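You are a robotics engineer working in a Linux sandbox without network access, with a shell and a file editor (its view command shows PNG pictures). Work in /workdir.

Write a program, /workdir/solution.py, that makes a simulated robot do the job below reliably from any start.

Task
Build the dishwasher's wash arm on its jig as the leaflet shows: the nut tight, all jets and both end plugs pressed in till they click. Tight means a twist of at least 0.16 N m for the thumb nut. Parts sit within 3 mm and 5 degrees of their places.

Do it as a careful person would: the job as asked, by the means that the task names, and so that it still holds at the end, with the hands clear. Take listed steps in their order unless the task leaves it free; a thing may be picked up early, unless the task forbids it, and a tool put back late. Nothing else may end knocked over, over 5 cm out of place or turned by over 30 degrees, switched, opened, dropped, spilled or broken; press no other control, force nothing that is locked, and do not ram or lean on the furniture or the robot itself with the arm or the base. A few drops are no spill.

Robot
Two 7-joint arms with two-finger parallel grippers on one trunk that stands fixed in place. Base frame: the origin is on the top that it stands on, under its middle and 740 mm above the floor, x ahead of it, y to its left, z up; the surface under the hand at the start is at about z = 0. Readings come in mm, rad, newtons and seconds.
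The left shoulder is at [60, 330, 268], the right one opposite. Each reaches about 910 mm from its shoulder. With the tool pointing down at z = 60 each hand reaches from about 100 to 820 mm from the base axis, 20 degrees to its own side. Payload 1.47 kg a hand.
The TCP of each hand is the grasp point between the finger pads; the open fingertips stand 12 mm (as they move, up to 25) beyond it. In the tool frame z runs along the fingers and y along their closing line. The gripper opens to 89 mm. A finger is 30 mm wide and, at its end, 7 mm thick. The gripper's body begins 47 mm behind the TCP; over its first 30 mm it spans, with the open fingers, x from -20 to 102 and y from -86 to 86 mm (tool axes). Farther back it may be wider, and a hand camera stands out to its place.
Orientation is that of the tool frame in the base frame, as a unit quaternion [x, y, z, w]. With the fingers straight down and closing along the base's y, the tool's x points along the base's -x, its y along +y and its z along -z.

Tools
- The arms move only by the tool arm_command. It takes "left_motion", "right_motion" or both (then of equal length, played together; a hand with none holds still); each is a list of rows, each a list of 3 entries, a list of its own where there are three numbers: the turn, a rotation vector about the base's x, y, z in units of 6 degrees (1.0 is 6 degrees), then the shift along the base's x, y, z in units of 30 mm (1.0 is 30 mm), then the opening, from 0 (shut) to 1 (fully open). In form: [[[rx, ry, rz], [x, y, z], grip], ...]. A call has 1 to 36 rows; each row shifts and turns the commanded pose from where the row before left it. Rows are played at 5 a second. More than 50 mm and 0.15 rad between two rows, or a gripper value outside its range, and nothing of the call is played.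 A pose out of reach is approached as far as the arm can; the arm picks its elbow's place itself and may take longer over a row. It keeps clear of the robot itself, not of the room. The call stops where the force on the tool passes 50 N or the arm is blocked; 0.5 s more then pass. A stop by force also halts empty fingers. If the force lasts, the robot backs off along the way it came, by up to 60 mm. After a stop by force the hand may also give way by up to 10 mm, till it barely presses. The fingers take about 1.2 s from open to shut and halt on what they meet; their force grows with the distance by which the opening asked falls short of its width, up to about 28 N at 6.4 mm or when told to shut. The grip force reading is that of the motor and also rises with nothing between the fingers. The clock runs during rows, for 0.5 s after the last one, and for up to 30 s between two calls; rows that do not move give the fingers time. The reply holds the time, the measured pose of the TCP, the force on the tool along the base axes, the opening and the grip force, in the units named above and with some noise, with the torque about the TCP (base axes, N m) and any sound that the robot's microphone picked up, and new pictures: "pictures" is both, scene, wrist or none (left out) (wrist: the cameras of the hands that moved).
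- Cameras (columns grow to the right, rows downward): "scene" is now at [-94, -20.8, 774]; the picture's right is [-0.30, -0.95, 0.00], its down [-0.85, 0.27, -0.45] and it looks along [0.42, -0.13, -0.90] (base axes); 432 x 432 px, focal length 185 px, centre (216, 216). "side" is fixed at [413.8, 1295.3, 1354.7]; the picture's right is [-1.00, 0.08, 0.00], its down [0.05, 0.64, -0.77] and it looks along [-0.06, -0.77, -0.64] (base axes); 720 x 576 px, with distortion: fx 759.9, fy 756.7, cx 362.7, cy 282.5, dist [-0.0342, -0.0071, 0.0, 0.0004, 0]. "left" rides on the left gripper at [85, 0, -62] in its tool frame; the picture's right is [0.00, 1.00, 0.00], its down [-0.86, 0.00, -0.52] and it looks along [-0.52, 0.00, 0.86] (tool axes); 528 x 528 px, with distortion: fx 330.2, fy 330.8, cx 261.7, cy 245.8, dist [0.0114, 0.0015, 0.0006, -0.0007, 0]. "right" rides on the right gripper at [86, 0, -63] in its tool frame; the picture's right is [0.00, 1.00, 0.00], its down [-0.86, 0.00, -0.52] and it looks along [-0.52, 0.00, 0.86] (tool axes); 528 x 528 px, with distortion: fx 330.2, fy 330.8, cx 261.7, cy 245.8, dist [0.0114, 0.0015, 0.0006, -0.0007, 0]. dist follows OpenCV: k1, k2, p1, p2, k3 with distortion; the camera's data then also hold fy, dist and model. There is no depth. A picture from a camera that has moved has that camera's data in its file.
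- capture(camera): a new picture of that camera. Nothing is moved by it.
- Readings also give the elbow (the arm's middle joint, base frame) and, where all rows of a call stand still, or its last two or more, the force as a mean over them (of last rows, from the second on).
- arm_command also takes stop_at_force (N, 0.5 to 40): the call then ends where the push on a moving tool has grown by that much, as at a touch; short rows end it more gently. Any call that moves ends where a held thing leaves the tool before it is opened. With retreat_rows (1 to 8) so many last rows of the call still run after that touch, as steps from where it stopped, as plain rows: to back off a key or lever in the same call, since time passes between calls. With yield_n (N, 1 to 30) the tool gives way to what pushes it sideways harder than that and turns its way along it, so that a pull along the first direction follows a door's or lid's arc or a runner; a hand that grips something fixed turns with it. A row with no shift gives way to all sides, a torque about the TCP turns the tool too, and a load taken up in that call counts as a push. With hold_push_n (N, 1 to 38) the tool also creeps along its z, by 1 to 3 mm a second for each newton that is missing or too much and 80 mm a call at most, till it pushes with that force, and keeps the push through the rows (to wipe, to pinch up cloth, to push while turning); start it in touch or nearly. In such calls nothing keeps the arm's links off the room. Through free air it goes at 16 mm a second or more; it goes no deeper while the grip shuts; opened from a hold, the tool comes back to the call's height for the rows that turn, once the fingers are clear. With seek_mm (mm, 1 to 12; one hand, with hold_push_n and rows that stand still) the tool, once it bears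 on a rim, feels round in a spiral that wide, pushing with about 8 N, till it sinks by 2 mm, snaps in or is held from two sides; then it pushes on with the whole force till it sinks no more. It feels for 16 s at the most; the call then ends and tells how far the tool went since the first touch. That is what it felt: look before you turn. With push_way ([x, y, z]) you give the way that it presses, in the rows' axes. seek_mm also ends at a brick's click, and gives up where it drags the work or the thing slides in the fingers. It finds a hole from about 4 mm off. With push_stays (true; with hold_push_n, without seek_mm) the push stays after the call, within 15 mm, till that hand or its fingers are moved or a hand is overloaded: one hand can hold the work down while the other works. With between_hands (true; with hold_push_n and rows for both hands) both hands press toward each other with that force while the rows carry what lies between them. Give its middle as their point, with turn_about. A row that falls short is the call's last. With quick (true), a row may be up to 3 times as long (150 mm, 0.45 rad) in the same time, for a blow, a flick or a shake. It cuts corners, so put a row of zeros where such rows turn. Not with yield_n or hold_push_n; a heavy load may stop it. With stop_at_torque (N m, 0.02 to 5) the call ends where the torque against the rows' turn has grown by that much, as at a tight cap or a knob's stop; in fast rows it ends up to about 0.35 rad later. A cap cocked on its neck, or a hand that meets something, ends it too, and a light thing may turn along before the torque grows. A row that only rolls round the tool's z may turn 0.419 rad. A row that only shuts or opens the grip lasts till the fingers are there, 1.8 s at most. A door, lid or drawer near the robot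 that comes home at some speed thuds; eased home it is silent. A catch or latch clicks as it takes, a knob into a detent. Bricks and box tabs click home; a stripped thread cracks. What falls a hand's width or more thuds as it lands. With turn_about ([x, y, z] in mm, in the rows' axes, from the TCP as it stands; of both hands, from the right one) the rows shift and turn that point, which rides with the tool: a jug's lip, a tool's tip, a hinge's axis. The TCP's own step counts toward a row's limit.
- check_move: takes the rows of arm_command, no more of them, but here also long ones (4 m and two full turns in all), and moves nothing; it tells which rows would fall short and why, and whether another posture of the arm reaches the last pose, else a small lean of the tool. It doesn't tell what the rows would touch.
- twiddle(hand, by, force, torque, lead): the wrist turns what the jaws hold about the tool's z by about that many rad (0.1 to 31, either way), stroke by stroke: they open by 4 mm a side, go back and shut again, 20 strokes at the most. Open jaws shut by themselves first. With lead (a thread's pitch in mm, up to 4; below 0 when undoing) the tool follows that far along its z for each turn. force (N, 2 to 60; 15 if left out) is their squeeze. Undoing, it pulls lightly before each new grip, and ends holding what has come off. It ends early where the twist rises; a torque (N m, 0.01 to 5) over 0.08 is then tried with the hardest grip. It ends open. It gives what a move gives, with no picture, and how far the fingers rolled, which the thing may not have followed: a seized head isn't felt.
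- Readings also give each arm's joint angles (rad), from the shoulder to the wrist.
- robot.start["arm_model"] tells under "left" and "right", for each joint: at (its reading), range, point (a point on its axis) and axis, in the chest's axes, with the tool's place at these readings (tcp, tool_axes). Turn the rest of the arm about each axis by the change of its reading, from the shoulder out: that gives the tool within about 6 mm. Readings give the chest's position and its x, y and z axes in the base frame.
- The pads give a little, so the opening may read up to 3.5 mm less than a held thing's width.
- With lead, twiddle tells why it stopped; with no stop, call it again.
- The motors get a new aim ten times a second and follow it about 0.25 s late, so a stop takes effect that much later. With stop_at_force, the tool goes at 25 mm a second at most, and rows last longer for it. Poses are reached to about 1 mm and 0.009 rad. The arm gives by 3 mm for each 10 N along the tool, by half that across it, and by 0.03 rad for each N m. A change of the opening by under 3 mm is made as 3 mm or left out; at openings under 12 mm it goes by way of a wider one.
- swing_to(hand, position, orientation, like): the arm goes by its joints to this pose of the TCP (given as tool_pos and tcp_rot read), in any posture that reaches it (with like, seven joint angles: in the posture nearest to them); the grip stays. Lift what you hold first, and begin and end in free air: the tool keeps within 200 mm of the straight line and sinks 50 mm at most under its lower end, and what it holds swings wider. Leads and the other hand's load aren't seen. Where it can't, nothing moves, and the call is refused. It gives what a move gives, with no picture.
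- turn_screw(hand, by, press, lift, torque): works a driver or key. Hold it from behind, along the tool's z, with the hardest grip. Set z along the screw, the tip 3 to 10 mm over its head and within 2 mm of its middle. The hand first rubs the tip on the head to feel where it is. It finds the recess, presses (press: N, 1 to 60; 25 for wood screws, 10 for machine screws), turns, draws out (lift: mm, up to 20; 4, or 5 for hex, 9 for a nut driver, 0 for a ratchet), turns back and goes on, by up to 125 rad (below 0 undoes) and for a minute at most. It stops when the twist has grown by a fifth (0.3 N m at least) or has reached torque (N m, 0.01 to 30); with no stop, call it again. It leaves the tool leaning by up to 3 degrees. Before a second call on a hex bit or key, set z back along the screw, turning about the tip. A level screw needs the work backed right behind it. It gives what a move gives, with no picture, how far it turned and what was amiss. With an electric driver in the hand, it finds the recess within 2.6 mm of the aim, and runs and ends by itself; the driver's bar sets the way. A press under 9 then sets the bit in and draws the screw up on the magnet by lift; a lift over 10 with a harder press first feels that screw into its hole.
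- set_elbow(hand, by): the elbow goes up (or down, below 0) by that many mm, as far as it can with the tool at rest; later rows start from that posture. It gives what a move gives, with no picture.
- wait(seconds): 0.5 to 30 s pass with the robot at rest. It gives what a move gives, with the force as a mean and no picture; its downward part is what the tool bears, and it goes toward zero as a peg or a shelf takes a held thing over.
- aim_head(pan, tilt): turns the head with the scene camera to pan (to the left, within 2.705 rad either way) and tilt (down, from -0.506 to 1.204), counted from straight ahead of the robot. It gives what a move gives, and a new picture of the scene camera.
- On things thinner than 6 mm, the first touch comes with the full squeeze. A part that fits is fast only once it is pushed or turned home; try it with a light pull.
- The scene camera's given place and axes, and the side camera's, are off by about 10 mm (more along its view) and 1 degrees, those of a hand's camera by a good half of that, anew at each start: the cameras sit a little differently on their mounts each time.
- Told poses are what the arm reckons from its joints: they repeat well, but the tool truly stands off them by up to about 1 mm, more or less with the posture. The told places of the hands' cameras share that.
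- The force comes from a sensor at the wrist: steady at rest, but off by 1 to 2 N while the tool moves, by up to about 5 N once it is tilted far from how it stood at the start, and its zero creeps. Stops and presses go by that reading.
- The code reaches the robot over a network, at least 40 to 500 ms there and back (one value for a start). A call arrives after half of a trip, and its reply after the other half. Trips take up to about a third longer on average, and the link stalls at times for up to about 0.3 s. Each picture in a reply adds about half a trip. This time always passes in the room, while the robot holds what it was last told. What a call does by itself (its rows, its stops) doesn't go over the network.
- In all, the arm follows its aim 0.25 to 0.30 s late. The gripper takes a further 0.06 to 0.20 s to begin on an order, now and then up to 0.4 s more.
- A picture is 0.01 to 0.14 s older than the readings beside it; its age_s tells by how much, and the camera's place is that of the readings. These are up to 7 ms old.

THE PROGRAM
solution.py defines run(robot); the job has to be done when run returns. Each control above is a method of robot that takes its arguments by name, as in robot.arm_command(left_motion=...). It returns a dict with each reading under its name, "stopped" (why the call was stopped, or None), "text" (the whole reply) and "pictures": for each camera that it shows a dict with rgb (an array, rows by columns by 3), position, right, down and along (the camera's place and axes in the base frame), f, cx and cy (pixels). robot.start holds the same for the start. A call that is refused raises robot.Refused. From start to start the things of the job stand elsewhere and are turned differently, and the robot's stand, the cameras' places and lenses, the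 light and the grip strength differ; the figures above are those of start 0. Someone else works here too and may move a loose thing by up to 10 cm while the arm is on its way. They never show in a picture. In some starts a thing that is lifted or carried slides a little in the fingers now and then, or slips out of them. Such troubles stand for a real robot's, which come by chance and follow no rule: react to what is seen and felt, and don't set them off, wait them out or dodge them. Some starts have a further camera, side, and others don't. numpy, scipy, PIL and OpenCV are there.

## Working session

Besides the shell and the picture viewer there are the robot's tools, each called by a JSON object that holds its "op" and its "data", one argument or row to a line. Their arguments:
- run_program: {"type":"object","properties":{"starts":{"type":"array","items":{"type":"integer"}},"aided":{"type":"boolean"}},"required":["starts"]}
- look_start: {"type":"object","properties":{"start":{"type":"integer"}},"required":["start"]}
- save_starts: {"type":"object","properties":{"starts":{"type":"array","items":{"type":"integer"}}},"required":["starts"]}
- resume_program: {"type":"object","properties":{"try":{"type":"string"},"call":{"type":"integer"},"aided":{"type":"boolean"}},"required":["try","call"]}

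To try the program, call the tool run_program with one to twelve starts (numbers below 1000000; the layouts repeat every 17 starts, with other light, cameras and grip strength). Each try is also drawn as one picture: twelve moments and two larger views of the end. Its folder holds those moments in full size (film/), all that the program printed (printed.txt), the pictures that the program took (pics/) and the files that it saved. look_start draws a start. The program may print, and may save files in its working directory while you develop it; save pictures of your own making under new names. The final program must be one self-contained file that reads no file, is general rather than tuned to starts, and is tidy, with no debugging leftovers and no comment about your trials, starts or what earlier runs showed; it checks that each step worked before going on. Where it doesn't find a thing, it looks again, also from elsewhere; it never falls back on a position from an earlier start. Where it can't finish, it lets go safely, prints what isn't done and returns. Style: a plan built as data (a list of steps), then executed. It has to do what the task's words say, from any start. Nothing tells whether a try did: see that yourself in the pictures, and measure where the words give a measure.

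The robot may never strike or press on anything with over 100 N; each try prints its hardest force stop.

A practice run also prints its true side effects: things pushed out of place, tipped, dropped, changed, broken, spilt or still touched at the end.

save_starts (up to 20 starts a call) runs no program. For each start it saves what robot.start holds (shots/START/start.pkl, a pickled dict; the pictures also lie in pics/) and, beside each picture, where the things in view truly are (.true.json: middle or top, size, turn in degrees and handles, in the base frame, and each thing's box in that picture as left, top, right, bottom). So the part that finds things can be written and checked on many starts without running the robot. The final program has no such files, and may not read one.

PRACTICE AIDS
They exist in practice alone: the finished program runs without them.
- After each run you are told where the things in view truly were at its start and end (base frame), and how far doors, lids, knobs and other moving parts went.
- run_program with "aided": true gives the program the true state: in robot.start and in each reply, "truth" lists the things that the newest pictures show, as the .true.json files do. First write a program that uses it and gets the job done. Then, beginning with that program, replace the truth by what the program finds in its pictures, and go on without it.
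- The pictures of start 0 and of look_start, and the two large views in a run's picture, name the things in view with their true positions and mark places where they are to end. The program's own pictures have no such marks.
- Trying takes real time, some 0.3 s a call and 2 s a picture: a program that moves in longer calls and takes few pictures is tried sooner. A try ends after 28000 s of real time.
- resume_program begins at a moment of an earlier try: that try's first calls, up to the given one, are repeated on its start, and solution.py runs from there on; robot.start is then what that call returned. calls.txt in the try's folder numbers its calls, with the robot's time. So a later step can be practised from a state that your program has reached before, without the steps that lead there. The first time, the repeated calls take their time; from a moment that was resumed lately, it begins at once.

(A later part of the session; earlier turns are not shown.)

```bash
cd /workdir; cat > summ.py <<'E'
import pickle, json, glob
for s in range(17):
    d=pickle.load(open(f'shots/{s}/start.pkl','rb'))
    print('=====',s, 'L',d['left_tool_pos'],d['left_tcp_rot'],'R',d['right_tool_pos'],d['right_tcp_rot'], list(d['pictures']), d['head pan, tilt'], d['chest position'])
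    th={}
    for f in glob.glob(f'shots/{s}/pics/*.true.json'):
        for t in json.load(open(f))['things']:
            th[(t['name'],tuple(t['centre']))]=t
    for k,t in sorted(th.items()):
        print('  ',t['name'],t['centre'],t['size'],t['yaw'],t['tilt'], {a:b for a,b in t.items() if a not in('name','centre','size','yaw','tilt','box','foot_top_z')})
E
python3 summ.py
```

```text
===== 0 L [462.1, -29.0, 307.0] [0.0, 1.0, 0.0, 0.0] R [152.7, -608.6, 339.6] [0.0, 1.0, 0.0, 0.0] ['scene', 'right', 'left', 'side'] [-0.305, 1.11] [-0.0, 0.2, 268.3]
   bearing ring [147.0, 42.0, 5.0] [32.0, 30.0, 9.0] -150.0 0 {}
   bearing ring [242.0, 63.0, 5.0] [32.0, 30.0, 9.0] 36.0 0 {}
   blue jet [249.0, -512.0, 19.0] [17.0, 17.0, 26.0] -90.0 0 {}
   blue jet [249.0, -468.0, 19.0] [17.0, 17.0, 26.0] -90.0 0 {}
   blue jet [293.0, -512.0, 19.0] [17.0, 17.0, 26.0] -90.0 0 {}
   blue jet [337.0, -512.0, 19.0] [17.0, 17.0, 26.0] -90.0 0 {}
   blue jet [337.0, -468.0, 19.0] [17.0, 17.0, 26.0] -90.0 0 {}
   blue jet [381.0, -468.0, 19.0] [17.0, 17.0, 26.0] -90.0 0 {}
   end plug [447.0, 33.0, 10.0] [22.0, 22.0, 33.0] -94.0 90 {}
   end plug [495.0, 150.0, 10.0] [22.0, 22.0, 33.0] -85.0 90 {}
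   orange jet [293.0, -468.0, 19.0] [21.0, 21.0, 26.0] -90.0 0 {}
   orange jet [381.0, -512.0, 19.0] [21.0, 21.0, 26.0] -90.0 0 {}
   pan support [345.0, 300.0, 31.0] [138.0, 138.0, 62.0] -70.0 0 {}
   thumb nut [434.0, -157.0, 9.0] [36.0, 36.0, 18.0] -172.0 0 {}
   wash arm [241.0, -221.0, 12.0] [380.0, 54.0, 24.0] -88.0 0 {}
   wash arm leaflet [582.0, -138.0, 133.0] [420.0, 193.0, 265.0] -90.0 0 {}
===== 1 L [318.1, -36.2, 382.4] [0.0, 1.0, 0.0, 0.0] R [338.8, -412.8, 343.5] [0.0, 1.0, 0.0, 0.0] ['scene', 'right', 'left', 'side'] [-0.34, 1.073] [0.1, 0.1, 268.2]
   bearing ring [105.0, 27.0, 5.0] [32.0, 30.0, 9.0] -138.0 0 {}
   bearing ring [288.0, 26.0, 5.0] [32.0, 30.0, 9.0] -147.0 0 {}
   blue jet [299.0, -512.0, 19.0] [17.0, 17.0, 26.0] -90.0 0 {}
   blue jet [299.0, -468.0, 19.0] [17.0, 17.0, 26.0] -90.0 0 {}
   blue jet [343.0, -512.0, 19.0] [17.0, 17.0, 26.0] -90.0 0 {}
   blue jet [387.0, -512.0, 19.0] [17.0, 17.0, 26.0] -90.0 0 {}
   blue jet [387.0, -468.0, 19.0] [17.0, 17.0, 26.0] -90.0 0 {}
   blue jet [431.0, -468.0, 19.0] [17.0, 17.0, 26.0] -90.0 0 {}
   end plug [439.0, 21.0, 10.0] [22.0, 22.0, 33.0] -114.0 90 {}
   end plug [470.0, 100.0, 10.0] [22.0, 22.0, 33.0] -95.0 90 {}
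   orange jet [343.0, -468.0, 19.0] [21.0, 21.0, 26.0] -90.0 0 {}
   orange jet [431.0, -512.0, 19.0] [21.0, 21.0, 26.0] -90.0 0 {}
   thumb nut [463.0, -62.0, 9.0] [36.0, 36.0, 18.0] 79.0 0 {}
   wash arm [214.0, -205.0, 12.0] [380.0, 54.0, 24.0] -74.0 0 {}
   wash arm leaflet [614.0, -91.0, 133.0] [420.0, 193.0, 265.0] -87.0 0 {}
===== 2 L [462.4, -16.7, 361.5] [0.0, 1.0, 0.0, 0.0] R [152.9, -608.7, 310.7] [0.0, 1.0, 0.0, 0.0] ['scene', 'right', 'left', 'side'] [-0.489, 1.054] [0.0, 0.2, 267.9]
   bearing ring [214.0, 38.0, 5.0] [32.0, 30.0, 9.0] -173.0 0 {}
   bearing ring [394.0, 52.0, 5.0] [32.0, 30.0, 9.0] 98.0 0 {}
   blue jet [299.0, -562.0, 19.0] [17.0, 17.0, 26.0] -90.0 0 {}
   blue jet [299.0, -518.0, 19.0] [17.0, 17.0, 26.0] -90.0 0 {}
   blue jet [343.0, -562.0, 19.0] [17.0, 17.0, 26.0] -90.0 0 {}
   blue jet [387.0, -562.0, 19.0] [17.0, 17.0, 26.0] -90.0 0 {}
   blue jet [387.0, -518.0, 19.0] [17.0, 17.0, 26.0] -90.0 0 {}
   blue jet [431.0, -518.0, 19.0] [17.0, 17.0, 26.0] -90.0 0 {}
   end plug [445.0, 15.0, 10.0] [22.0, 22.0, 33.0] -99.0 90 {}
   end plug [535.0, -31.0, 10.0] [22.0, 22.0, 33.0] -146.0 90 {}
   orange jet [343.0, -518.0, 19.0] [21.0, 21.0, 26.0] -90.0 0 {}
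   orange jet [431.0, -562.0, 19.0] [21.0, 21.0, 26.0] -90.0 0 {}
   pan support [395.0, 250.0, 31.0] [138.0, 138.0, 62.0] -70.0 0 {}
   thumb nut [292.0, -71.0, 9.0] [36.0, 36.0, 18.0] -148.0 0 {}
   wash arm [206.0, -242.0, 12.0] [380.0, 54.0, 24.0] 85.0 0 {}
   wash arm leaflet [586.0, -311.0, 133.0] [420.0, 193.0, 265.0] -92.0 0 {}
===== 3 L [521.0, -2.0, 274.6] [0.0, 1.0, 0.0, -0.001] R [152.7, -608.9, 328.3] [0.0, 1.0, 0.0, 0.0] ['scene', 'right', 'left', 'side'] [-0.279, 1.082] [-0.0, 0.1, 268.1]
   bearing ring [195.0, 75.0, 5.0] [32.0, 30.0, 9.0] -50.0 0 {}
   bearing ring [384.0, -34.0, 5.0] [32.0, 30.0, 9.0] -64.0 0 {}
   blue jet [249.0, -512.0, 19.0] [17.0, 17.0, 26.0] -90.0 0 {}
   blue jet [249.0, -468.0, 19.0] [17.0, 17.0, 26.0] -90.0 0 {}
   blue jet [293.0, -512.0, 19.0] [17.0, 17.0, 26.0] -90.0 0 {}
   blue jet [337.0, -512.0, 19.0] [17.0, 17.0, 26.0] -90.0 0 {}
   blue jet [337.0, -468.0, 19.0] [17.0, 17.0, 26.0] -90.0 0 {}
   blue jet [381.0, -468.0, 19.0] [17.0, 17.0, 26.0] -90.0 0 {}
   end plug [273.0, -52.0, 10.0] [22.0, 22.0, 33.0] -88.0 90 {}
   end plug [346.0, 171.0, 10.0] [22.0, 22.0, 33.0] -48.0 90 {}
   orange jet [293.0, -468.0, 19.0] [21.0, 21.0, 26.0] -90.0 0 {}
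   orange jet [381.0, -512.0, 19.0] [21.0, 21.0, 26.0] -90.0 0 {}
   pan support [345.0, 300.0, 31.0] [138.0, 138.0, 62.0] -70.0 0 {}
   thumb nut [481.0, 129.0, 9.0] [36.0, 36.0, 18.0] -20.0 0 {}
   wash arm [185.0, -208.0, 12.0] [380.0, 54.0, 24.0] -92.0 0 {}
   wash arm leaflet [545.0, -186.0, 133.0] [420.0, 193.0, 265.0] -87.0 0 {}
===== 4 L [318.3, -39.4, 382.2] [0.0, 1.0, 0.0, 0.0] R [152.5, -609.1, 347.5] [0.001, 1.0, -0.001, 0.001] ['scene', 'right', 'left', 'side'] [-0.344, 1.11] [-0.1, -0.1, 268.2]
   bearing ring [132.0, -15.0, 5.0] [32.0, 30.0, 9.0] 121.0 0 {}
   bearing ring [325.0, 42.0, 5.0] [32.0, 30.0, 9.0] 10.0 0 {}
   blue jet [249.0, -512.0, 19.0] [17.0, 17.0, 26.0] -90.0 0 {}
   blue jet [249.0, -468.0, 19.0] [17.0, 17.0, 26.0] -90.0 0 {}
   blue jet [293.0, -512.0, 19.0] [17.0, 17.0, 26.0] -90.0 0 {}
   blue jet [337.0, -512.0, 19.0] [17.0, 17.0, 26.0] -90.0 0 {}
   blue jet [337.0, -468.0, 19.0] [17.0, 17.0, 26.0] -90.0 0 {}
   blue jet [381.0, -468.0, 19.0] [17.0, 17.0, 26.0] -90.0 0 {}
   end plug [402.0, 176.0, 10.0] [22.0, 22.0, 33.0] -103.0 90 {}
   end plug [473.0, 90.0, 10.0] [22.0, 22.0, 33.0] -85.0 90 {}
   orange jet [293.0, -468.0, 19.0] [21.0, 21.0, 26.0] -90.0 0 {}
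   orange jet [381.0, -512.0, 19.0] [21.0, 21.0, 26.0] -90.0 0 {}
   thumb nut [425.0, -139.0, 9.0] [36.0, 36.0, 18.0] -126.0 0 {}
   wash arm [227.0, -214.0, 12.0] [380.0, 54.0, 24.0] -93.0 0 {}
   wash arm leaflet [571.0, -198.0, 133.0] [420.0, 193.0, 265.0] -92.0 0 {}
===== 5 L [462.5, -11.5, 318.8] [0.001, 1.0, 0.0, 0.001] R [342.2, -430.6, 336.3] [0.001, 1.0, 0.0, 0.0] ['scene', 'right', 'left', 'side'] [-0.346, 1.075] [-0.1, 0.0, 268.0]
   bearing ring [191.0, 56.0, 5.0] [32.0, 30.0, 9.0] -73.0 0 {}
   bearing ring [336.0, 19.0, 5.0] [32.0, 30.0, 9.0] -25.0 0 {}
   blue jet [299.0, -512.0, 19.0] [17.0, 17.0, 26.0] -90.0 0 {}
   blue jet [299.0, -468.0, 19.0] [17.0, 17.0, 26.0] -90.0 0 {}
   blue jet [343.0, -512.0, 19.0] [17.0, 17.0, 26.0] -90.0 0 {}
   blue jet [387.0, -512.0, 19.0] [17.0, 17.0, 26.0] -90.0 0 {}
   blue jet [387.0, -468.0, 19.0] [17.0, 17.0, 26.0] -90.0 0 {}
   blue jet [431.0, -468.0, 19.0] [17.0, 17.0, 26.0] -90.0 0 {}
   end plug [452.0, 64.0, 10.0] [22.0, 22.0, 33.0] -134.0 90 {}
   end plug [456.0, 130.0, 10.0] [22.0, 22.0, 33.0] -55.0 90 {}
   orange jet [343.0, -468.0, 19.0] [21.0, 21.0, 26.0] -90.0 0 {}
   orange jet [431.0, -512.0, 19.0] [21.0, 21.0, 26.0] -90.0 0 {}
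   pan support [395.0, 300.0, 31.0] [138.0, 138.0, 62.0] -70.0 0 {}
   thumb nut [323.0, 85.0, 9.0] [36.0, 36.0, 18.0] 98.0 0 {}
   wash arm [251.0, -231.0, 12.0] [380.0, 54.0, 24.0] -79.0 0 {}
   wash arm leaflet [590.0, -267.0, 133.0] [420.0, 193.0, 265.0] -80.0 0 {}
===== 6 L [463.0, -7.5, 356.3] [0.0, 1.0, 0.0, 0.0] R [359.4, -446.8, 327.0] [0.0, 1.0, 0.001, 0.0] ['scene', 'right', 'left', 'side'] [-0.445, 1.051] [-0.1, -0.1, 268.0]
   bearing ring [181.0, -190.0, 5.0] [32.0, 30.0, 9.0] -8.0 0 {}
   bearing ring [236.0, 88.0, 5.0] [32.0, 30.0, 9.0] 103.0 0 {}
   blue jet [299.0, -562.0, 19.0] [17.0, 17.0, 26.0] -90.0 0 {}
   blue jet [299.0, -518.0, 19.0] [17.0, 17.0, 26.0] -90.0 0 {}
   blue jet [343.0, -562.0, 19.0] [17.0, 17.0, 26.0] -90.0 0 {}
   blue jet [387.0, -562.0, 19.0] [17.0, 17.0, 26.0] -90.0 0 {}
   blue jet [387.0, -518.0, 19.0] [17.0, 17.0, 26.0] -90.0 0 {}
   blue jet [431.0, -518.0, 19.0] [17.0, 17.0, 26.0] -90.0 0 {}
   end plug [391.0, -53.0, 10.0] [22.0, 22.0, 33.0] -105.0 90 {}
   end plug [473.0, -39.0, 10.0] [22.0, 22.0, 33.0] -79.0 90 {}
   orange jet [343.0, -518.0, 19.0] [21.0, 21.0, 26.0] -90.0 0 {}
   orange jet [431.0, -562.0, 19.0] [21.0, 21.0, 26.0] -90.0 0 {}
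   pan support [395.0, 250.0, 31.0] [138.0, 138.0, 62.0] -70.0 0 {}
   thumb nut [464.0, -180.0, 9.0] [36.0, 36.0, 18.0] 62.0 0 {}
   wash arm [284.0, -246.0, 12.0] [380.0, 54.0, 24.0] -94.0 0 {}
   wash arm leaflet [616.0, -276.0, 133.0] [420.0, 193.0, 265.0] -87.0 0 {}
===== 7 L [462.0, -27.7, 302.6] [0.0, 1.0, 0.0, 0.0] R [152.6, -608.8, 295.4] [0.0, 1.0, 0.0, 0.0] ['scene', 'right', 'left', 'side'] [-0.482, 1.066] [0.1, -0.0, 268.2]
   bearing ring [225.0, 87.0, 5.0] [32.0, 30.0, 9.0] 124.0 0 {}
   bearing ring [355.0, 31.0, 5.0] [32.0, 30.0, 9.0] -166.0 0 {}
   blue jet [299.0, -562.0, 19.0] [17.0, 17.0, 26.0] -90.0 0 {}
   blue jet [299.0, -518.0, 19.0] [17.0, 17.0, 26.0] -90.0 0 {}
   blue jet [343.0, -562.0, 19.0] [17.0, 17.0, 26.0] -90.0 0 {}
   blue jet [387.0, -562.0, 19.0] [17.0, 17.0, 26.0] -90.0 0 {}
   blue jet [387.0, -518.0, 19.0] [17.0, 17.0, 26.0] -90.0 0 {}
   blue jet [431.0, -518.0, 19.0] [17.0, 17.0, 26.0] -90.0 0 {}
   end plug [396.0, -62.0, 10.0] [22.0, 22.0, 33.0] -151.0 90 {}
   end plug [435.0, -1.0, 10.0] [22.0, 22.0, 33.0] -91.0 90 {}
   orange jet [343.0, -518.0, 19.0] [21.0, 21.0, 26.0] -90.0 0 {}
   orange jet [431.0, -562.0, 19.0] [21.0, 21.0, 26.0] -90.0 0 {}
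   pan support [395.0, 250.0, 31.0] [138.0, 138.0, 62.0] -70.0 0 {}
   thumb nut [266.0, 8.0, 9.0] [36.0, 36.0, 18.0] 150.0 0 {}
   wash arm [237.0, -280.0, 12.0] [380.0, 54.0, 24.0] -75.0 0 {}
   wash arm leaflet [585.0, -182.0, 133.0] [420.0, 193.0, 265.0] -92.0 0 {}
===== 8 L [390.0, -34.6, 284.9] [0.0, 1.0, 0.0, 0.0] R [152.1, -608.9, 420.3] [-0.001, 1.0, 0.001, -0.001] ['scene', 'right', 'left', 'side'] [-0.356, 1.101] [0.0, 0.2, 268.0]
   bearing ring [106.0, -50.0, 5.0] [32.0, 30.0, 9.0] 63.0 0 {}
   bearing ring [336.0, 124.0, 5.0] [32.0, 30.0, 9.0] 146.0 0 {}
   blue jet [299.0, -562.0, 19.0] [17.0, 17.0, 26.0] -90.0 0 {}
   blue jet [299.0, -518.0, 19.0] [17.0, 17.0, 26.0] -90.0 0 {}
   blue jet [343.0, -562.0, 19.0] [17.0, 17.0, 26.0] -90.0 0 {}
   blue jet [387.0, -562.0, 19.0] [17.0, 17.0, 26.0] -90.0 0 {}
   blue jet [387.0, -518.0, 19.0] [17.0, 17.0, 26.0] -90.0 0 {}
   blue jet [431.0, -518.0, 19.0] [17.0, 17.0, 26.0] -90.0 0 {}
   end plug [443.0, 28.0, 10.0] [22.0, 22.0, 33.0] -96.0 90 {}
   end plug [552.0, 94.0, 10.0] [22.0, 22.0, 33.0] -79.0 90 {}
   orange jet [343.0, -518.0, 19.0] [21.0, 21.0, 26.0] -90.0 0 {}
   orange jet [431.0, -562.0, 19.0] [21.0, 21.0, 26.0] -90.0 0 {}
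   pan support [395.0, 250.0, 31.0] [138.0, 138.0, 62.0] -70.0 0 {}
   thumb nut [453.0, -120.0, 9.0] [36.0, 36.0, 18.0] 103.0 0 {}
   wash arm [232.0, -283.0, 12.0] [380.0, 54.0, 24.0] -103.0 0 {}
   wash arm leaflet [608.0, -297.0, 133.0] [420.0, 193.0, 265.0] -87.0 0 {}
===== 9 L [462.0, -23.8, 356.1] [0.0, 1.0, 0.0, 0.0] R [434.7, -504.9, 303.8] [0.0, 1.0, 0.0, 0.0] ['scene', 'right', 'left', 'side'] [-0.236, 1.004] [0.1, -0.1, 268.0]
   bearing ring [240.0, 2.0, 5.0] [32.0, 30.0, 9.0] 35.0 0 {}
   bearing ring [416.0, 47.0, 5.0] [32.0, 30.0, 9.0] -102.0 0 {}
   blue jet [299.0, -512.0, 19.0] [17.0, 17.0, 26.0] -90.0 0 {}
   blue jet [299.0, -468.0, 19.0] [17.0, 17.0, 26.0] -90.0 0 {}
   blue jet [343.0, -512.0, 19.0] [17.0, 17.0, 26.0] -90.0 0 {}
   blue jet [387.0, -512.0, 19.0] [17.0, 17.0, 26.0] -90.0 0 {}
   blue jet [387.0, -468.0, 19.0] [17.0, 17.0, 26.0] -90.0 0 {}
   blue jet [431.0, -468.0, 19.0] [17.0, 17.0, 26.0] -90.0 0 {}
   end plug [400.0, -20.0, 10.0] [22.0, 22.0, 33.0] -104.0 90 {}
   end plug [420.0, 160.0, 10.0] [22.0, 22.0, 33.0] -25.0 90 {}
   orange jet [343.0, -468.0, 19.0] [21.0, 21.0, 26.0] -90.0 0 {}
   orange jet [431.0, -512.0, 19.0] [21.0, 21.0, 26.0] -90.0 0 {}
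   thumb nut [649.0, 71.0, 9.0] [36.0, 36.0, 18.0] -114.0 0 {}
   wash arm [268.0, -238.0, 12.0] [380.0, 54.0, 24.0] -81.0 0 {}
   wash arm leaflet [581.0, -251.0, 133.0] [420.0, 193.0, 265.0] -92.0 0 {}
===== 10 L [462.6, -11.8, 342.8] [0.0, 1.0, 0.001, 0.0] R [152.8, -608.5, 307.1] [0.0, 1.0, 0.001, -0.001] ['scene', 'right', 'left', 'side'] [-0.435, 1.098] [0.0, 0.1, 268.1]
   bearing ring [170.0, 29.0, 5.0] [32.0, 30.0, 9.0] -56.0 0 {}
   bearing ring [277.0, 16.0, 5.0] [32.0, 30.0, 9.0] -149.0 0 {}
   blue jet [249.0, -512.0, 19.0] [17.0, 17.0, 26.0] -90.0 0 {}
   blue jet [249.0, -468.0, 19.0] [17.0, 17.0, 26.0] -90.0 0 {}
   blue jet [293.0, -512.0, 19.0] [17.0, 17.0, 26.0] -90.0 0 {}
   blue jet [337.0, -512.0, 19.0] [17.0, 17.0, 26.0] -90.0 0 {}
   blue jet [337.0, -468.0, 19.0] [17.0, 17.0, 26.0] -90.0 0 {}
   blue jet [381.0, -468.0, 19.0] [17.0, 17.0, 26.0] -90.0 0 {}
   end plug [426.0, 75.0, 10.0] [22.0, 22.0, 33.0] -100.0 90 {}
   end plug [493.0, 64.0, 10.0] [22.0, 22.0, 33.0] -92.0 90 {}
   orange jet [293.0, -468.0, 19.0] [21.0, 21.0, 26.0] -90.0 0 {}
   orange jet [381.0, -512.0, 19.0] [21.0, 21.0, 26.0] -90.0 0 {}
   thumb nut [233.0, 81.0, 9.0] [36.0, 36.0, 18.0] 56.0 0 {}
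   wash arm [213.0, -230.0, 12.0] [380.0, 54.0, 24.0] -93.0 0 {}
   wash arm leaflet [539.0, -221.0, 133.0] [420.0, 193.0, 265.0] -90.0 0 {}
===== 11 L [390.0, -36.3, 332.9] [-0.001, 1.0, 0.0, -0.001] R [65.6, -623.7, 281.9] [0.001, 1.0, 0.0, 0.0] ['scene', 'right', 'left', 'side'] [-0.41, 0.953] [0.0, 0.1, 267.9]
   bearing ring [294.0, 113.0, 5.0] [32.0, 30.0, 9.0] -178.0 0 {}
   bearing ring [426.0, -50.0, 5.0] [32.0, 30.0, 9.0] -24.0 0 {}
   blue jet [299.0, -562.0, 19.0] [17.0, 17.0, 26.0] -90.0 0 {}
   blue jet [299.0, -518.0, 19.0] [17.0, 17.0, 26.0] -90.0 0 {}
   blue jet [343.0, -562.0, 19.0] [17.0, 17.0, 26.0] -90.0 0 {}
   blue jet [387.0, -562.0, 19.0] [17.0, 17.0, 26.0] -90.0 0 {}
   blue jet [387.0, -518.0, 19.0] [17.0, 17.0, 26.0] -90.0 0 {}
   blue jet [431.0, -518.0, 19.0] [17.0, 17.0, 26.0] -90.0 0 {}
   end plug [315.0, -55.0, 10.0] [22.0, 22.0, 33.0] -126.0 90 {}
   end plug [456.0, 116.0, 10.0] [22.0, 22.0, 33.0] -89.0 90 {}
   orange jet [343.0, -518.0, 19.0] [21.0, 21.0, 26.0] -90.0 0 {}
   orange jet [431.0, -562.0, 19.0] [21.0, 21.0, 26.0] -90.0 0 {}
   pan support [395.0, 250.0, 31.0] [138.0, 138.0, 62.0] -70.0 0 {}
   thumb nut [465.0, -123.0, 9.0] [36.0, 36.0, 18.0] 168.0 0 {}
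   wash arm [213.0, -233.0, 12.0] [380.0, 54.0, 24.0] 101.0 0 {}
   wash arm leaflet [607.0, -223.0, 133.0] [420.0, 193.0, 265.0] -90.0 0 {}
===== 12 L [455.2, -83.2, 297.6] [0.0, 1.0, 0.0, 0.0] R [383.8, -414.7, 289.9] [-0.001, 1.0, -0.001, 0.0] ['scene', 'right', 'left', 'side'] [-0.393, 1.094] [0.0, 0.0, 268.3]
   bearing ring [73.0, -106.0, 5.0] [32.0, 30.0, 9.0] 88.0 0 {}
   bearing ring [436.0, 1.0, 5.0] [32.0, 30.0, 9.0] 66.0 0 {}
   blue jet [299.0, -562.0, 19.0] [17.0, 17.0, 26.0] -90.0 0 {}
   blue jet [299.0, -518.0, 19.0] [17.0, 17.0, 26.0] -90.0 0 {}
   blue jet [343.0, -562.0, 19.0] [17.0, 17.0, 26.0] -90.0 0 {}
   blue jet [387.0, -562.0, 19.0] [17.0, 17.0, 26.0] -90.0 0 {}
   blue jet [387.0, -518.0, 19.0] [17.0, 17.0, 26.0] -90.0 0 {}
   blue jet [431.0, -518.0, 19.0] [17.0, 17.0, 26.0] -90.0 0 {}
   end plug [363.0, -42.0, 10.0] [22.0, 22.0, 33.0] -123.0 90 {}
   end plug [460.0, 86.0, 10.0] [22.0, 22.0, 33.0] -86.0 90 {}
   orange jet [343.0, -518.0, 19.0] [21.0, 21.0, 26.0] -90.0 0 {}
   orange jet [431.0, -562.0, 19.0] [21.0, 21.0, 26.0] -90.0 0 {}
   pan support [395.0, 250.0, 31.0] [138.0, 138.0, 62.0] -70.0 0 {}
   thumb nut [451.0, -122.0, 9.0] [36.0, 36.0, 18.0] -125.0 0 {}
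   wash arm [246.0, -266.0, 12.0] [380.0, 54.0, 24.0] 101.0 0 {}
   wash arm leaflet [604.0, -248.0, 133.0] [420.0, 193.0, 265.0] -86.0 0 {}
===== 13 L [461.8, -32.0, 252.5] [0.0, 1.0, 0.0, 0.0] R [327.2, -504.9, 383.5] [0.0, 1.0, 0.0, 0.002] ['scene', 'right', 'left', 'side'] [-0.387, 1.087] [-0.2, -0.1, 267.8]
   bearing ring [115.0, -83.0, 5.0] [32.0, 30.0, 9.0] -78.0 0 {}
   bearing ring [484.0, 146.0, 5.0] [32.0, 30.0, 9.0] 172.0 0 {}
   blue jet [249.0, -512.0, 19.0] [17.0, 17.0, 26.0] -90.0 0 {}
   blue jet [249.0, -468.0, 19.0] [17.0, 17.0, 26.0] -90.0 0 {}
   blue jet [293.0, -512.0, 19.0] [17.0, 17.0, 26.0] -90.0 0 {}
   blue jet [337.0, -512.0, 19.0] [17.0, 17.0, 26.0] -90.0 0 {}
   blue jet [337.0, -468.0, 19.0] [17.0, 17.0, 26.0] -90.0 0 {}
   blue jet [381.0, -468.0, 19.0] [17.0, 17.0, 26.0] -90.0 0 {}
   end plug [444.0, 32.0, 10.0] [22.0, 22.0, 33.0] -98.0 90 {}
   end plug [499.0, -30.0, 10.0] [22.0, 22.0, 33.0] -104.0 90 {}
   orange jet [293.0, -468.0, 19.0] [21.0, 21.0, 26.0] -90.0 0 {}
   orange jet [381.0, -512.0, 19.0] [21.0, 21.0, 26.0] -90.0 0 {}
   pan support [345.0, 300.0, 31.0] [138.0, 138.0, 62.0] -70.0 0 {}
   thumb nut [292.0, 54.0, 9.0] [36.0, 36.0, 18.0] 67.0 0 {}
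   wash arm [230.0, -235.0, 12.0] [380.0, 54.0, 24.0] -95.0 0 {}
   wash arm leaflet [567.0, -296.0, 133.0] [420.0, 193.0, 265.0] -92.0 0 {}
===== 14 L [317.6, -42.1, 373.9] [0.0, 1.0, 0.0, 0.0] R [378.1, -447.9, 321.5] [0.0, 1.0, 0.0, 0.0] ['scene', 'right', 'left', 'side'] [-0.335, 1.047] [0.2, 0.0, 268.0]
   bearing ring [338.0, -65.0, 5.0] [32.0, 30.0, 9.0] 87.0 0 {}
   bearing ring [366.0, -13.0, 5.0] [32.0, 30.0, 9.0] -20.0 0 {}
   blue jet [299.0, -562.0, 19.0] [17.0, 17.0, 26.0] -90.0 0 {}
   blue jet [299.0, -518.0, 19.0] [17.0, 17.0, 26.0] -90.0 0 {}
   blue jet [343.0, -562.0, 19.0] [17.0, 17.0, 26.0] -90.0 0 {}
   blue jet [387.0, -562.0, 19.0] [17.0, 17.0, 26.0] -90.0 0 {}
   blue jet [387.0, -518.0, 19.0] [17.0, 17.0, 26.0] -90.0 0 {}
   blue jet [431.0, -518.0, 19.0] [17.0, 17.0, 26.0] -90.0 0 {}
   end plug [447.0, 14.0, 10.0] [22.0, 22.0, 33.0] -120.0 90 {}
   end plug [451.0, 114.0, 10.0] [22.0, 22.0, 33.0] -32.0 90 {}
   orange jet [343.0, -518.0, 19.0] [21.0, 21.0, 26.0] -90.0 0 {}
   orange jet [431.0, -562.0, 19.0] [21.0, 21.0, 26.0] -90.0 0 {}
   thumb nut [459.0, -69.0, 9.0] [36.0, 36.0, 18.0] 44.0 0 {}
   wash arm [229.0, -254.0, 12.0] [380.0, 54.0, 24.0] -91.0 0 {}
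   wash arm leaflet [625.0, -209.0, 133.0] [420.0, 193.0, 265.0] -91.0 0 {}
===== 15 L [318.1, -41.5, 366.2] [0.0, 1.0, 0.001, 0.0] R [152.5, -608.7, 310.6] [0.0, 1.0, 0.0, 0.0] ['scene', 'right', 'left', 'side'] [-0.422, 1.023] [-0.0, 0.1, 267.9]
   bearing ring [183.0, -164.0, 5.0] [32.0, 30.0, 9.0] 33.0 0 {}
   bearing ring [278.0, 25.0, 5.0] [32.0, 30.0, 9.0] 158.0 0 {}
   blue jet [299.0, -562.0, 19.0] [17.0, 17.0, 26.0] -90.0 0 {}
   blue jet [299.0, -518.0, 19.0] [17.0, 17.0, 26.0] -90.0 0 {}
   blue jet [343.0, -562.0, 19.0] [17.0, 17.0, 26.0] -90.0 0 {}
   blue jet [387.0, -562.0, 19.0] [17.0, 17.0, 26.0] -90.0 0 {}
   blue jet [387.0, -518.0, 19.0] [17.0, 17.0, 26.0] -90.0 0 {}
   blue jet [431.0, -518.0, 19.0] [17.0, 17.0, 26.0] -90.0 0 {}
   end plug [381.0, -75.0, 10.0] [22.0, 22.0, 33.0] -94.0 90 {}
   end plug [481.0, 66.0, 10.0] [22.0, 22.0, 33.0] -64.0 90 {}
   orange jet [343.0, -518.0, 19.0] [21.0, 21.0, 26.0] -90.0 0 {}
   orange jet [431.0, -562.0, 19.0] [21.0, 21.0, 26.0] -90.0 0 {}
   thumb nut [284.0, 118.0, 9.0] [36.0, 36.0, 18.0] -151.0 0 {}
   wash arm [293.0, -286.0, 12.0] [380.0, 54.0, 24.0] -91.0 0 {}
   wash arm leaflet [604.0, -187.0, 133.0] [420.0, 193.0, 265.0] -91.0 0 {}
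===== 16 L [462.0, -25.3, 330.0] [0.0, 1.0, 0.0, 0.0] R [152.8, -608.8, 312.7] [0.0, 1.0, 0.0, 0.0] ['scene', 'right', 'left', 'side'] [-0.356, 1.075] [0.1, -0.0, 267.8]
   bearing ring [186.0, 4.0, 5.0] [32.0, 30.0, 9.0] 135.0 0 {}
   bearing ring [470.0, 119.0, 5.0] [32.0, 30.0, 9.0] -171.0 0 {}
   blue jet [249.0, -512.0, 19.0] [17.0, 17.0, 26.0] -90.0 0 {}
   blue jet [249.0, -468.0, 19.0] [17.0, 17.0, 26.0] -90.0 0 {}
   blue jet [293.0, -512.0, 19.0] [17.0, 17.0, 26.0] -90.0 0 {}
   blue jet [337.0, -512.0, 19.0] [17.0, 17.0, 26.0] -90.0 0 {}
   blue jet [337.0, -468.0, 19.0] [17.0, 17.0, 26.0] -90.0 0 {}
   blue jet [381.0, -468.0, 19.0] [17.0, 17.0, 26.0] -90.0 0 {}
   end plug [399.0, 126.0, 10.0] [22.0, 22.0, 33.0] -40.0 90 {}
   end plug [423.0, 63.0, 10.0] [22.0, 22.0, 33.0] -116.0 90 {}
   orange jet [293.0, -468.0, 19.0] [21.0, 21.0, 26.0] -90.0 0 {}
   orange jet [381.0, -512.0, 19.0] [21.0, 21.0, 26.0] -90.0 0 {}
   thumb nut [238.0, 109.0, 9.0] [36.0, 36.0, 18.0] 130.0 0 {}
   wash arm [197.0, -238.0, 12.0] [380.0, 54.0, 24.0] -86.0 0 {}
   wash arm leaflet [533.0, -208.0, 133.0] [420.0, 193.0, 265.0] -84.0 0 {}
```

```bash
cd /workdir; cat > mont.py <<'E'
import sys, cv2, numpy as np
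def mont(files, out, cols, size=None, labels=None):
    ims=[cv2.imread(f) if isinstance(f,str) else f for f in files]
    if size: ims=[cv2.resize(i,(size,int(size*i.shape[0]/i.shape[1])),interpolation=cv2.INTER_AREA if size<i.shape[1] else cv2.INTER_CUBIC) for i in ims]
    h=max(i.shape[0] for i in ims); w=max(i.shape[1] for i in ims)
    rows=(len(ims)+cols-1)//cols
    M=np.zeros((rows*h,cols*w,3),np.uint8)
    for k,i in enumerate(ims):
        r,c=divmod(k,cols); M[r*h:r*h+i.shape[0],c*w:c*w+i.shape[1]]=i
        if labels: cv2.putText(M,str(labels[k]),(c*w+4,r*h+16),0,0.55,(0,255,255),2)
    cv2.imwrite(out,M)
if __name__=='__main__':
    import os
    mont(sys.argv[4:],sys.argv[1],int(sys.argv[2]),int(sys.argv[3]),[os.path.basename(f)[:-4] for f in sys.argv[4:]])
E
mkdir -p v; python3 -c "
from mont import mont
mont([f'shots/{s}/pics/000_scene.png' for s in range(12)],'v/a.png',4,None,list(range(12)))
"
```

```text
(no output)
```

View /workdir/v/a.png

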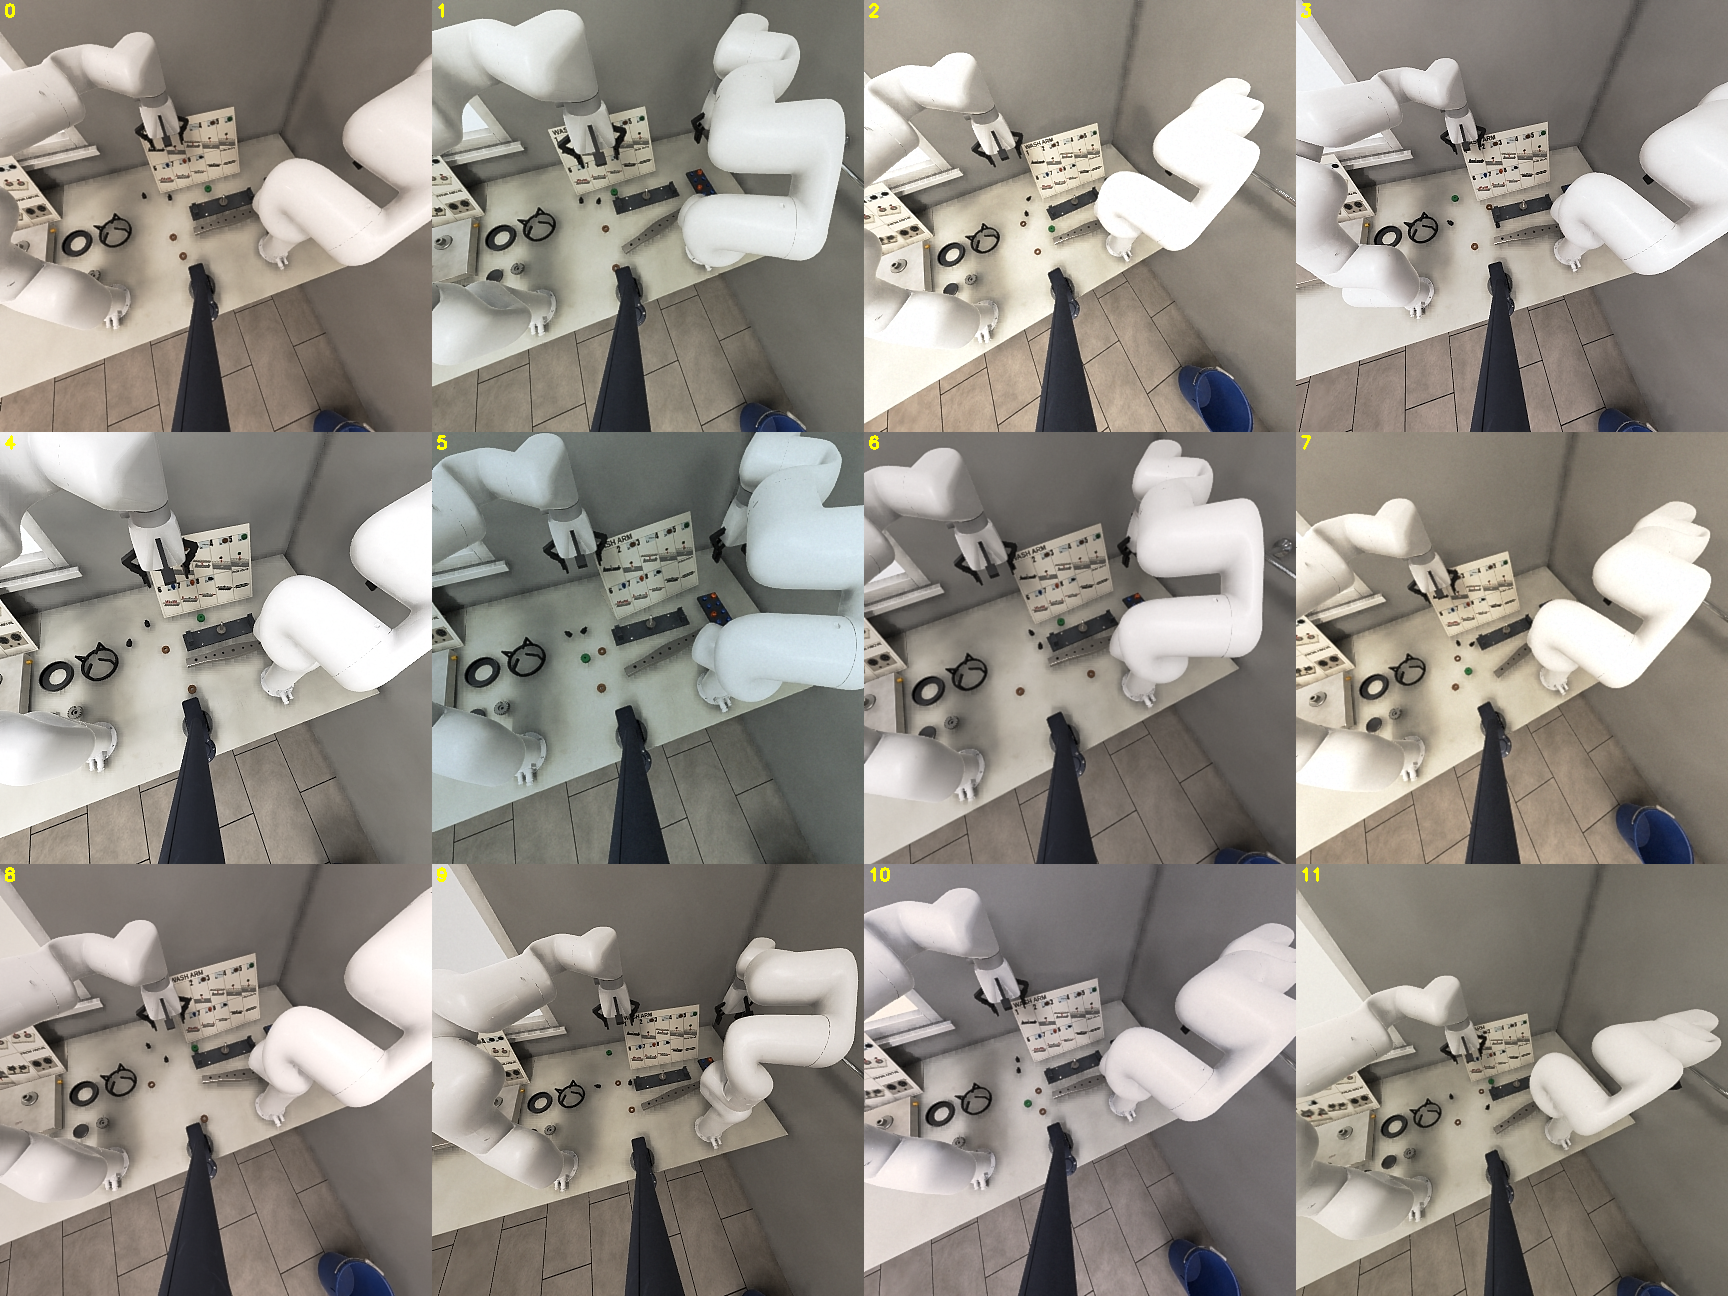

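{"op": "look_start", "data": {
  "start": 5
}}

```text
time_s: 0.0
left_tool_pos: [462.5, -11.5, 318.8]
left_tcp_rot: [0.001, 1.0, 0.0, 0.001]
left_contact_force: [0.0, 0.0, 0.0]
left_wrist_torque: [0.0, 0.0, 0.0]
left_gripper_width: 88.9
left_grip_force: 0.1
left_joint angles: [0.583, 0.169, 0.136, 1.574, -0.024, 1.398, -2.423]
left_elbow: [140.2, 268.9, 547.9]
right_tool_pos: [342.2, -430.6, 336.3]
right_tcp_rot: [0.001, 1.0, 0.0, 0.0]
right_contact_force: [0.0, 0.0, 0.0]
right_wrist_torque: [0.0, 0.0, 0.0]
right_gripper_width: 88.9
right_grip_force: 0.1
right_joint angles: [-0.845, -0.661, 0.347, 2.267, 0.213, 1.506, 2.562]
right_elbow: [-20.1, -213.1, 530.1]
chest position: [-0.1, 0.0, 268.0]
chest axes: [[1.0, 0.0, 0.0], [0.0, 1.0, 0.0], [0.0, 0.0, 1.0]]
head pan, tilt: [-0.346, 1.075]
pictures: runs/002_start5/pics/000_scene.png, runs/002_start5/pics/000_right.png, runs/002_start5/pics/000_left.png, runs/002_start5/pics/000_side.png
```

```bash
cd /workdir; python3 -c "
from mont import mont
import cv2
mont([cv2.rotate(cv2.imread(f'shots/{s}/pics/000_left.png'),cv2.ROTATE_180) for s in [1,4,14,15,12,8]],'v/a.png',3,None,[1,4,14,15,12,8])
"
```

```text
(no output)
```

View /workdir/v/a.png

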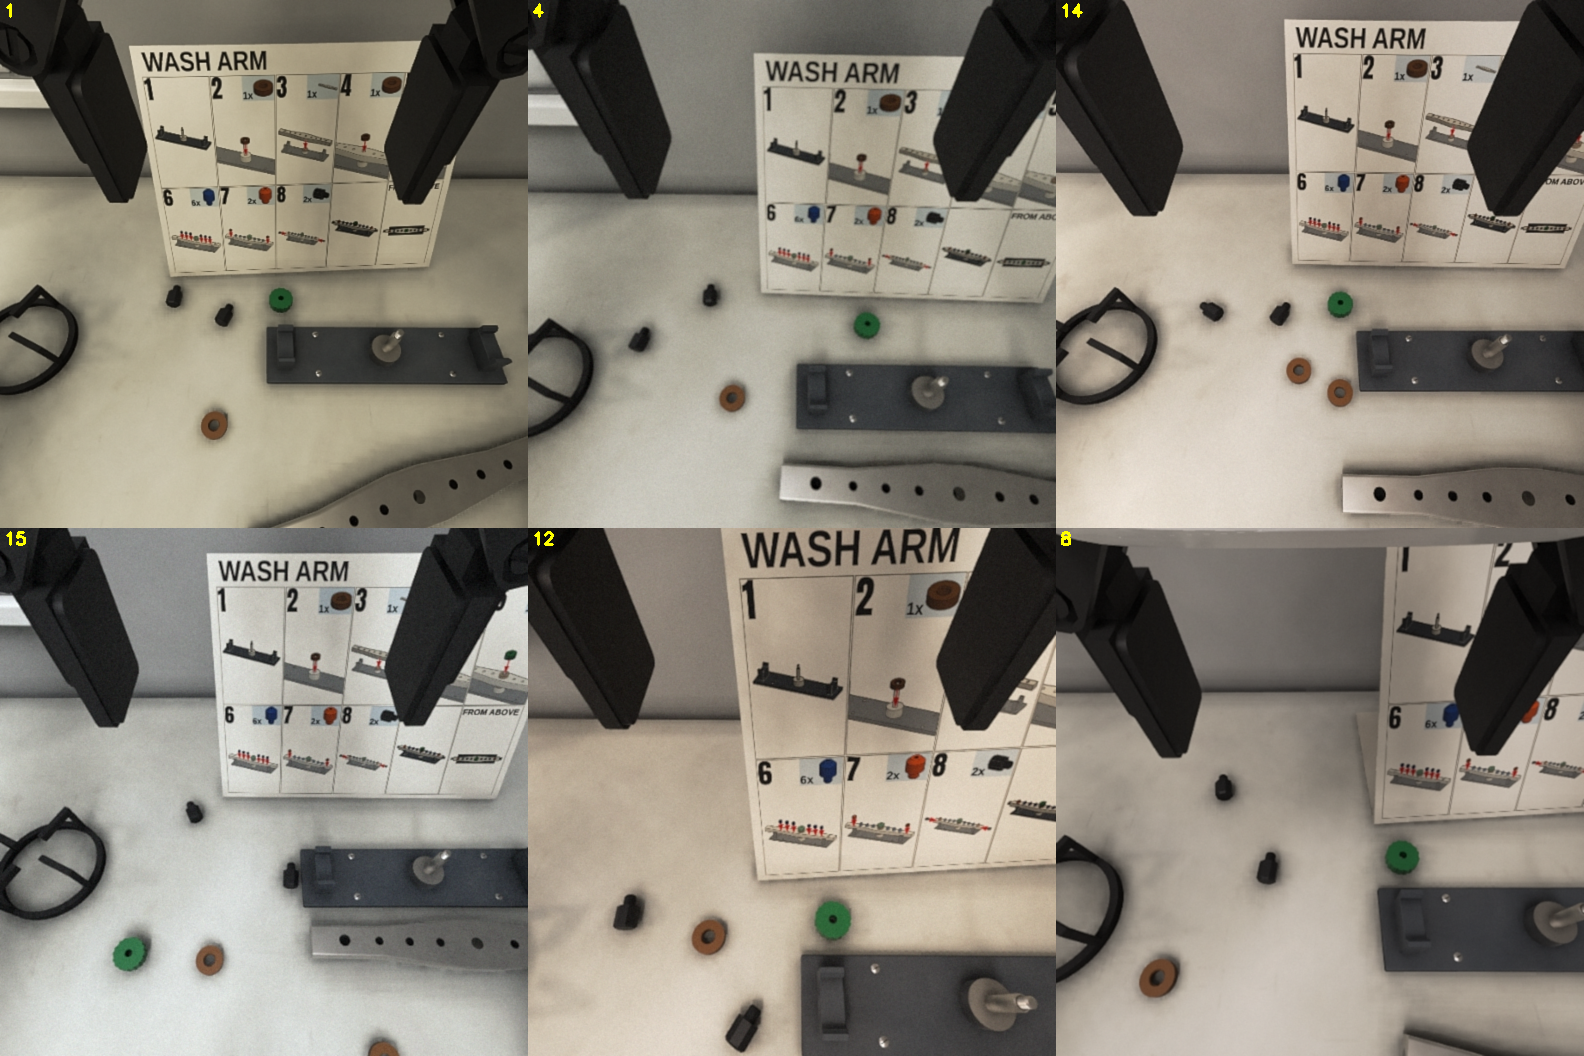

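```bash
cd /workdir; mkdir -p dev; cat > dev/base0.py <<'E'
import numpy as np, cv2, pickle, json
from scipy.spatial.transform import Rotation as Rot

def rot_down(yaw_deg=0, pitch_deg=0, roll_deg=0):
    """tool down; yaw about z; pitch>0 points the fingers forward"""
    return Rot.from_euler('z', yaw_deg, degrees=True)*Rot.from_euler('x', roll_deg, degrees=True)*Rot.from_euler('y', -pitch_deg, degrees=True)*Rot.from_quat([0,1,0,0])

class Rig:
    def __init__(s, robot):
        s.robot=robot; s.last=robot.start; s.grip={'left':1.0,'right':1.0}; s.n=0; s.log=[]
    def pos(s,h): return np.array(s.last[h+'_tool_pos'],float)
    def rot(s,h): return Rot.from_quat(s.last[h+'_tcp_rot'])
    def rows(s,h,p,R=None,grip=None,step=45,astep=0.14,p0=None,R0=None):
        p0=s.pos(h) if p0 is None else p0; R0=s.rot(h) if R0 is None else R0
        if R is None: R=R0
        if grip is not None: s.grip[h]=grip
        d=np.array(p,float)-p0; w=(R*R0.inv()).as_rotvec()
        n=max(1,int(np.ceil(max(np.linalg.norm(d)/step,np.linalg.norm(w)/astep))))
        return [[list(np.degrees(w)/6/n),list(d/30/n),s.grip[h]] for _ in range(n)]
    def cmd(s,h,rows,**k):
        for i in range(0,len(rows),36):
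            s.last=s.robot.arm_command(**{h+'_motion':rows[i:i+36]},**k)
            if s.last['stopped']: print('STOP',s.last['stopped']); break
        return s.last
    def move(s,h,p,R=None,grip=None,step=45,astep=0.14,**k):
        r=s.cmd(h,s.rows(h,p,R,grip,step,astep),**k)
        print(h,'->',np.round(p,1),'at',s.pos(h), 'rot err', None if R is None else np.round(np.degrees((s.rot(h)*R.inv()).magnitude()),2),'j',r[h+'_joint angles'],'t',r['time_s'])
        return r
    def shot(s,cam,name):
        r=s.robot.capture(camera=cam)
        pic=r['pictures'][cam]
        rec=dict(pic); rec['tool_pos']=s.last.get(cam+'_tool_pos'); rec['tcp_rot']=s.last.get(cam+'_tcp_rot'); rec['truth']=r.get('truth')
        pickle.dump(rec,open(f'{name}.pkl','wb'))
        return r
    def look(s,h,target,dist,yaw=0,pitch=0,name=None,grip=None):
        R=rot_down(yaw,pitch)
        cam=np.array([85,0,-62.]); al=np.array([-0.517,0,0.856])
        p=np.array(target,float)-R.apply(cam+al*dist)
        s.move(h,p,R,grip)
        if name: return s.shot(h,name)
E
cat > dev/e1.py <<'E'
def run(robot):
    g=Rig(robot)
    print(robot.start.keys())
    print(robot.start['truth'])
    g.move('left',[300,0,330])
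    r=g.look('left',[550,-138,135],330,0,25,'leaf')
    print(r['text']); print(r.keys())
    g.look('left',[570,-60,190],190,0,25,'leaf_a')
    g.look('left',[570,-220,190],190,0,25,'leaf_b')
    g.look('left',[515,-220,80],190,0,15,'leaf_c')
    g.look('left',[515,-60,80],190,0,15,'leaf_d')
    g.look('left',[300,-150,30],300,0,-15,'jig')
    g.look('left',[335,-200,50],180,0,0,'spindle')
    g.look('left',[335,-80,40],170,0,0,'cradle')
    g.look('left',[236,-40,15],170,-90,15,'armend')
    g.look('left',[242,63,5],150,0,-10,'ring')
    g.look('left',[447,33,10],150,0,-10,'plug')
    g.move('left',[300,200,300],rot_down())
    g.look('right',[315,-490,20],200,0,-10,'jets')
    g.look('right',[241,-330,20],170,0,-10,'arm1')
    g.look('right',[241,-220,20],170,0,-10,'arm2')
    g.look('right',[335,-320,40],170,0,-10,'cradle2')
    g.look('right',[434,-157,10],180,0,0,'nut')
E
cat dev/base0.py dev/e1.py > solution.py
```

```text
(no output)
```

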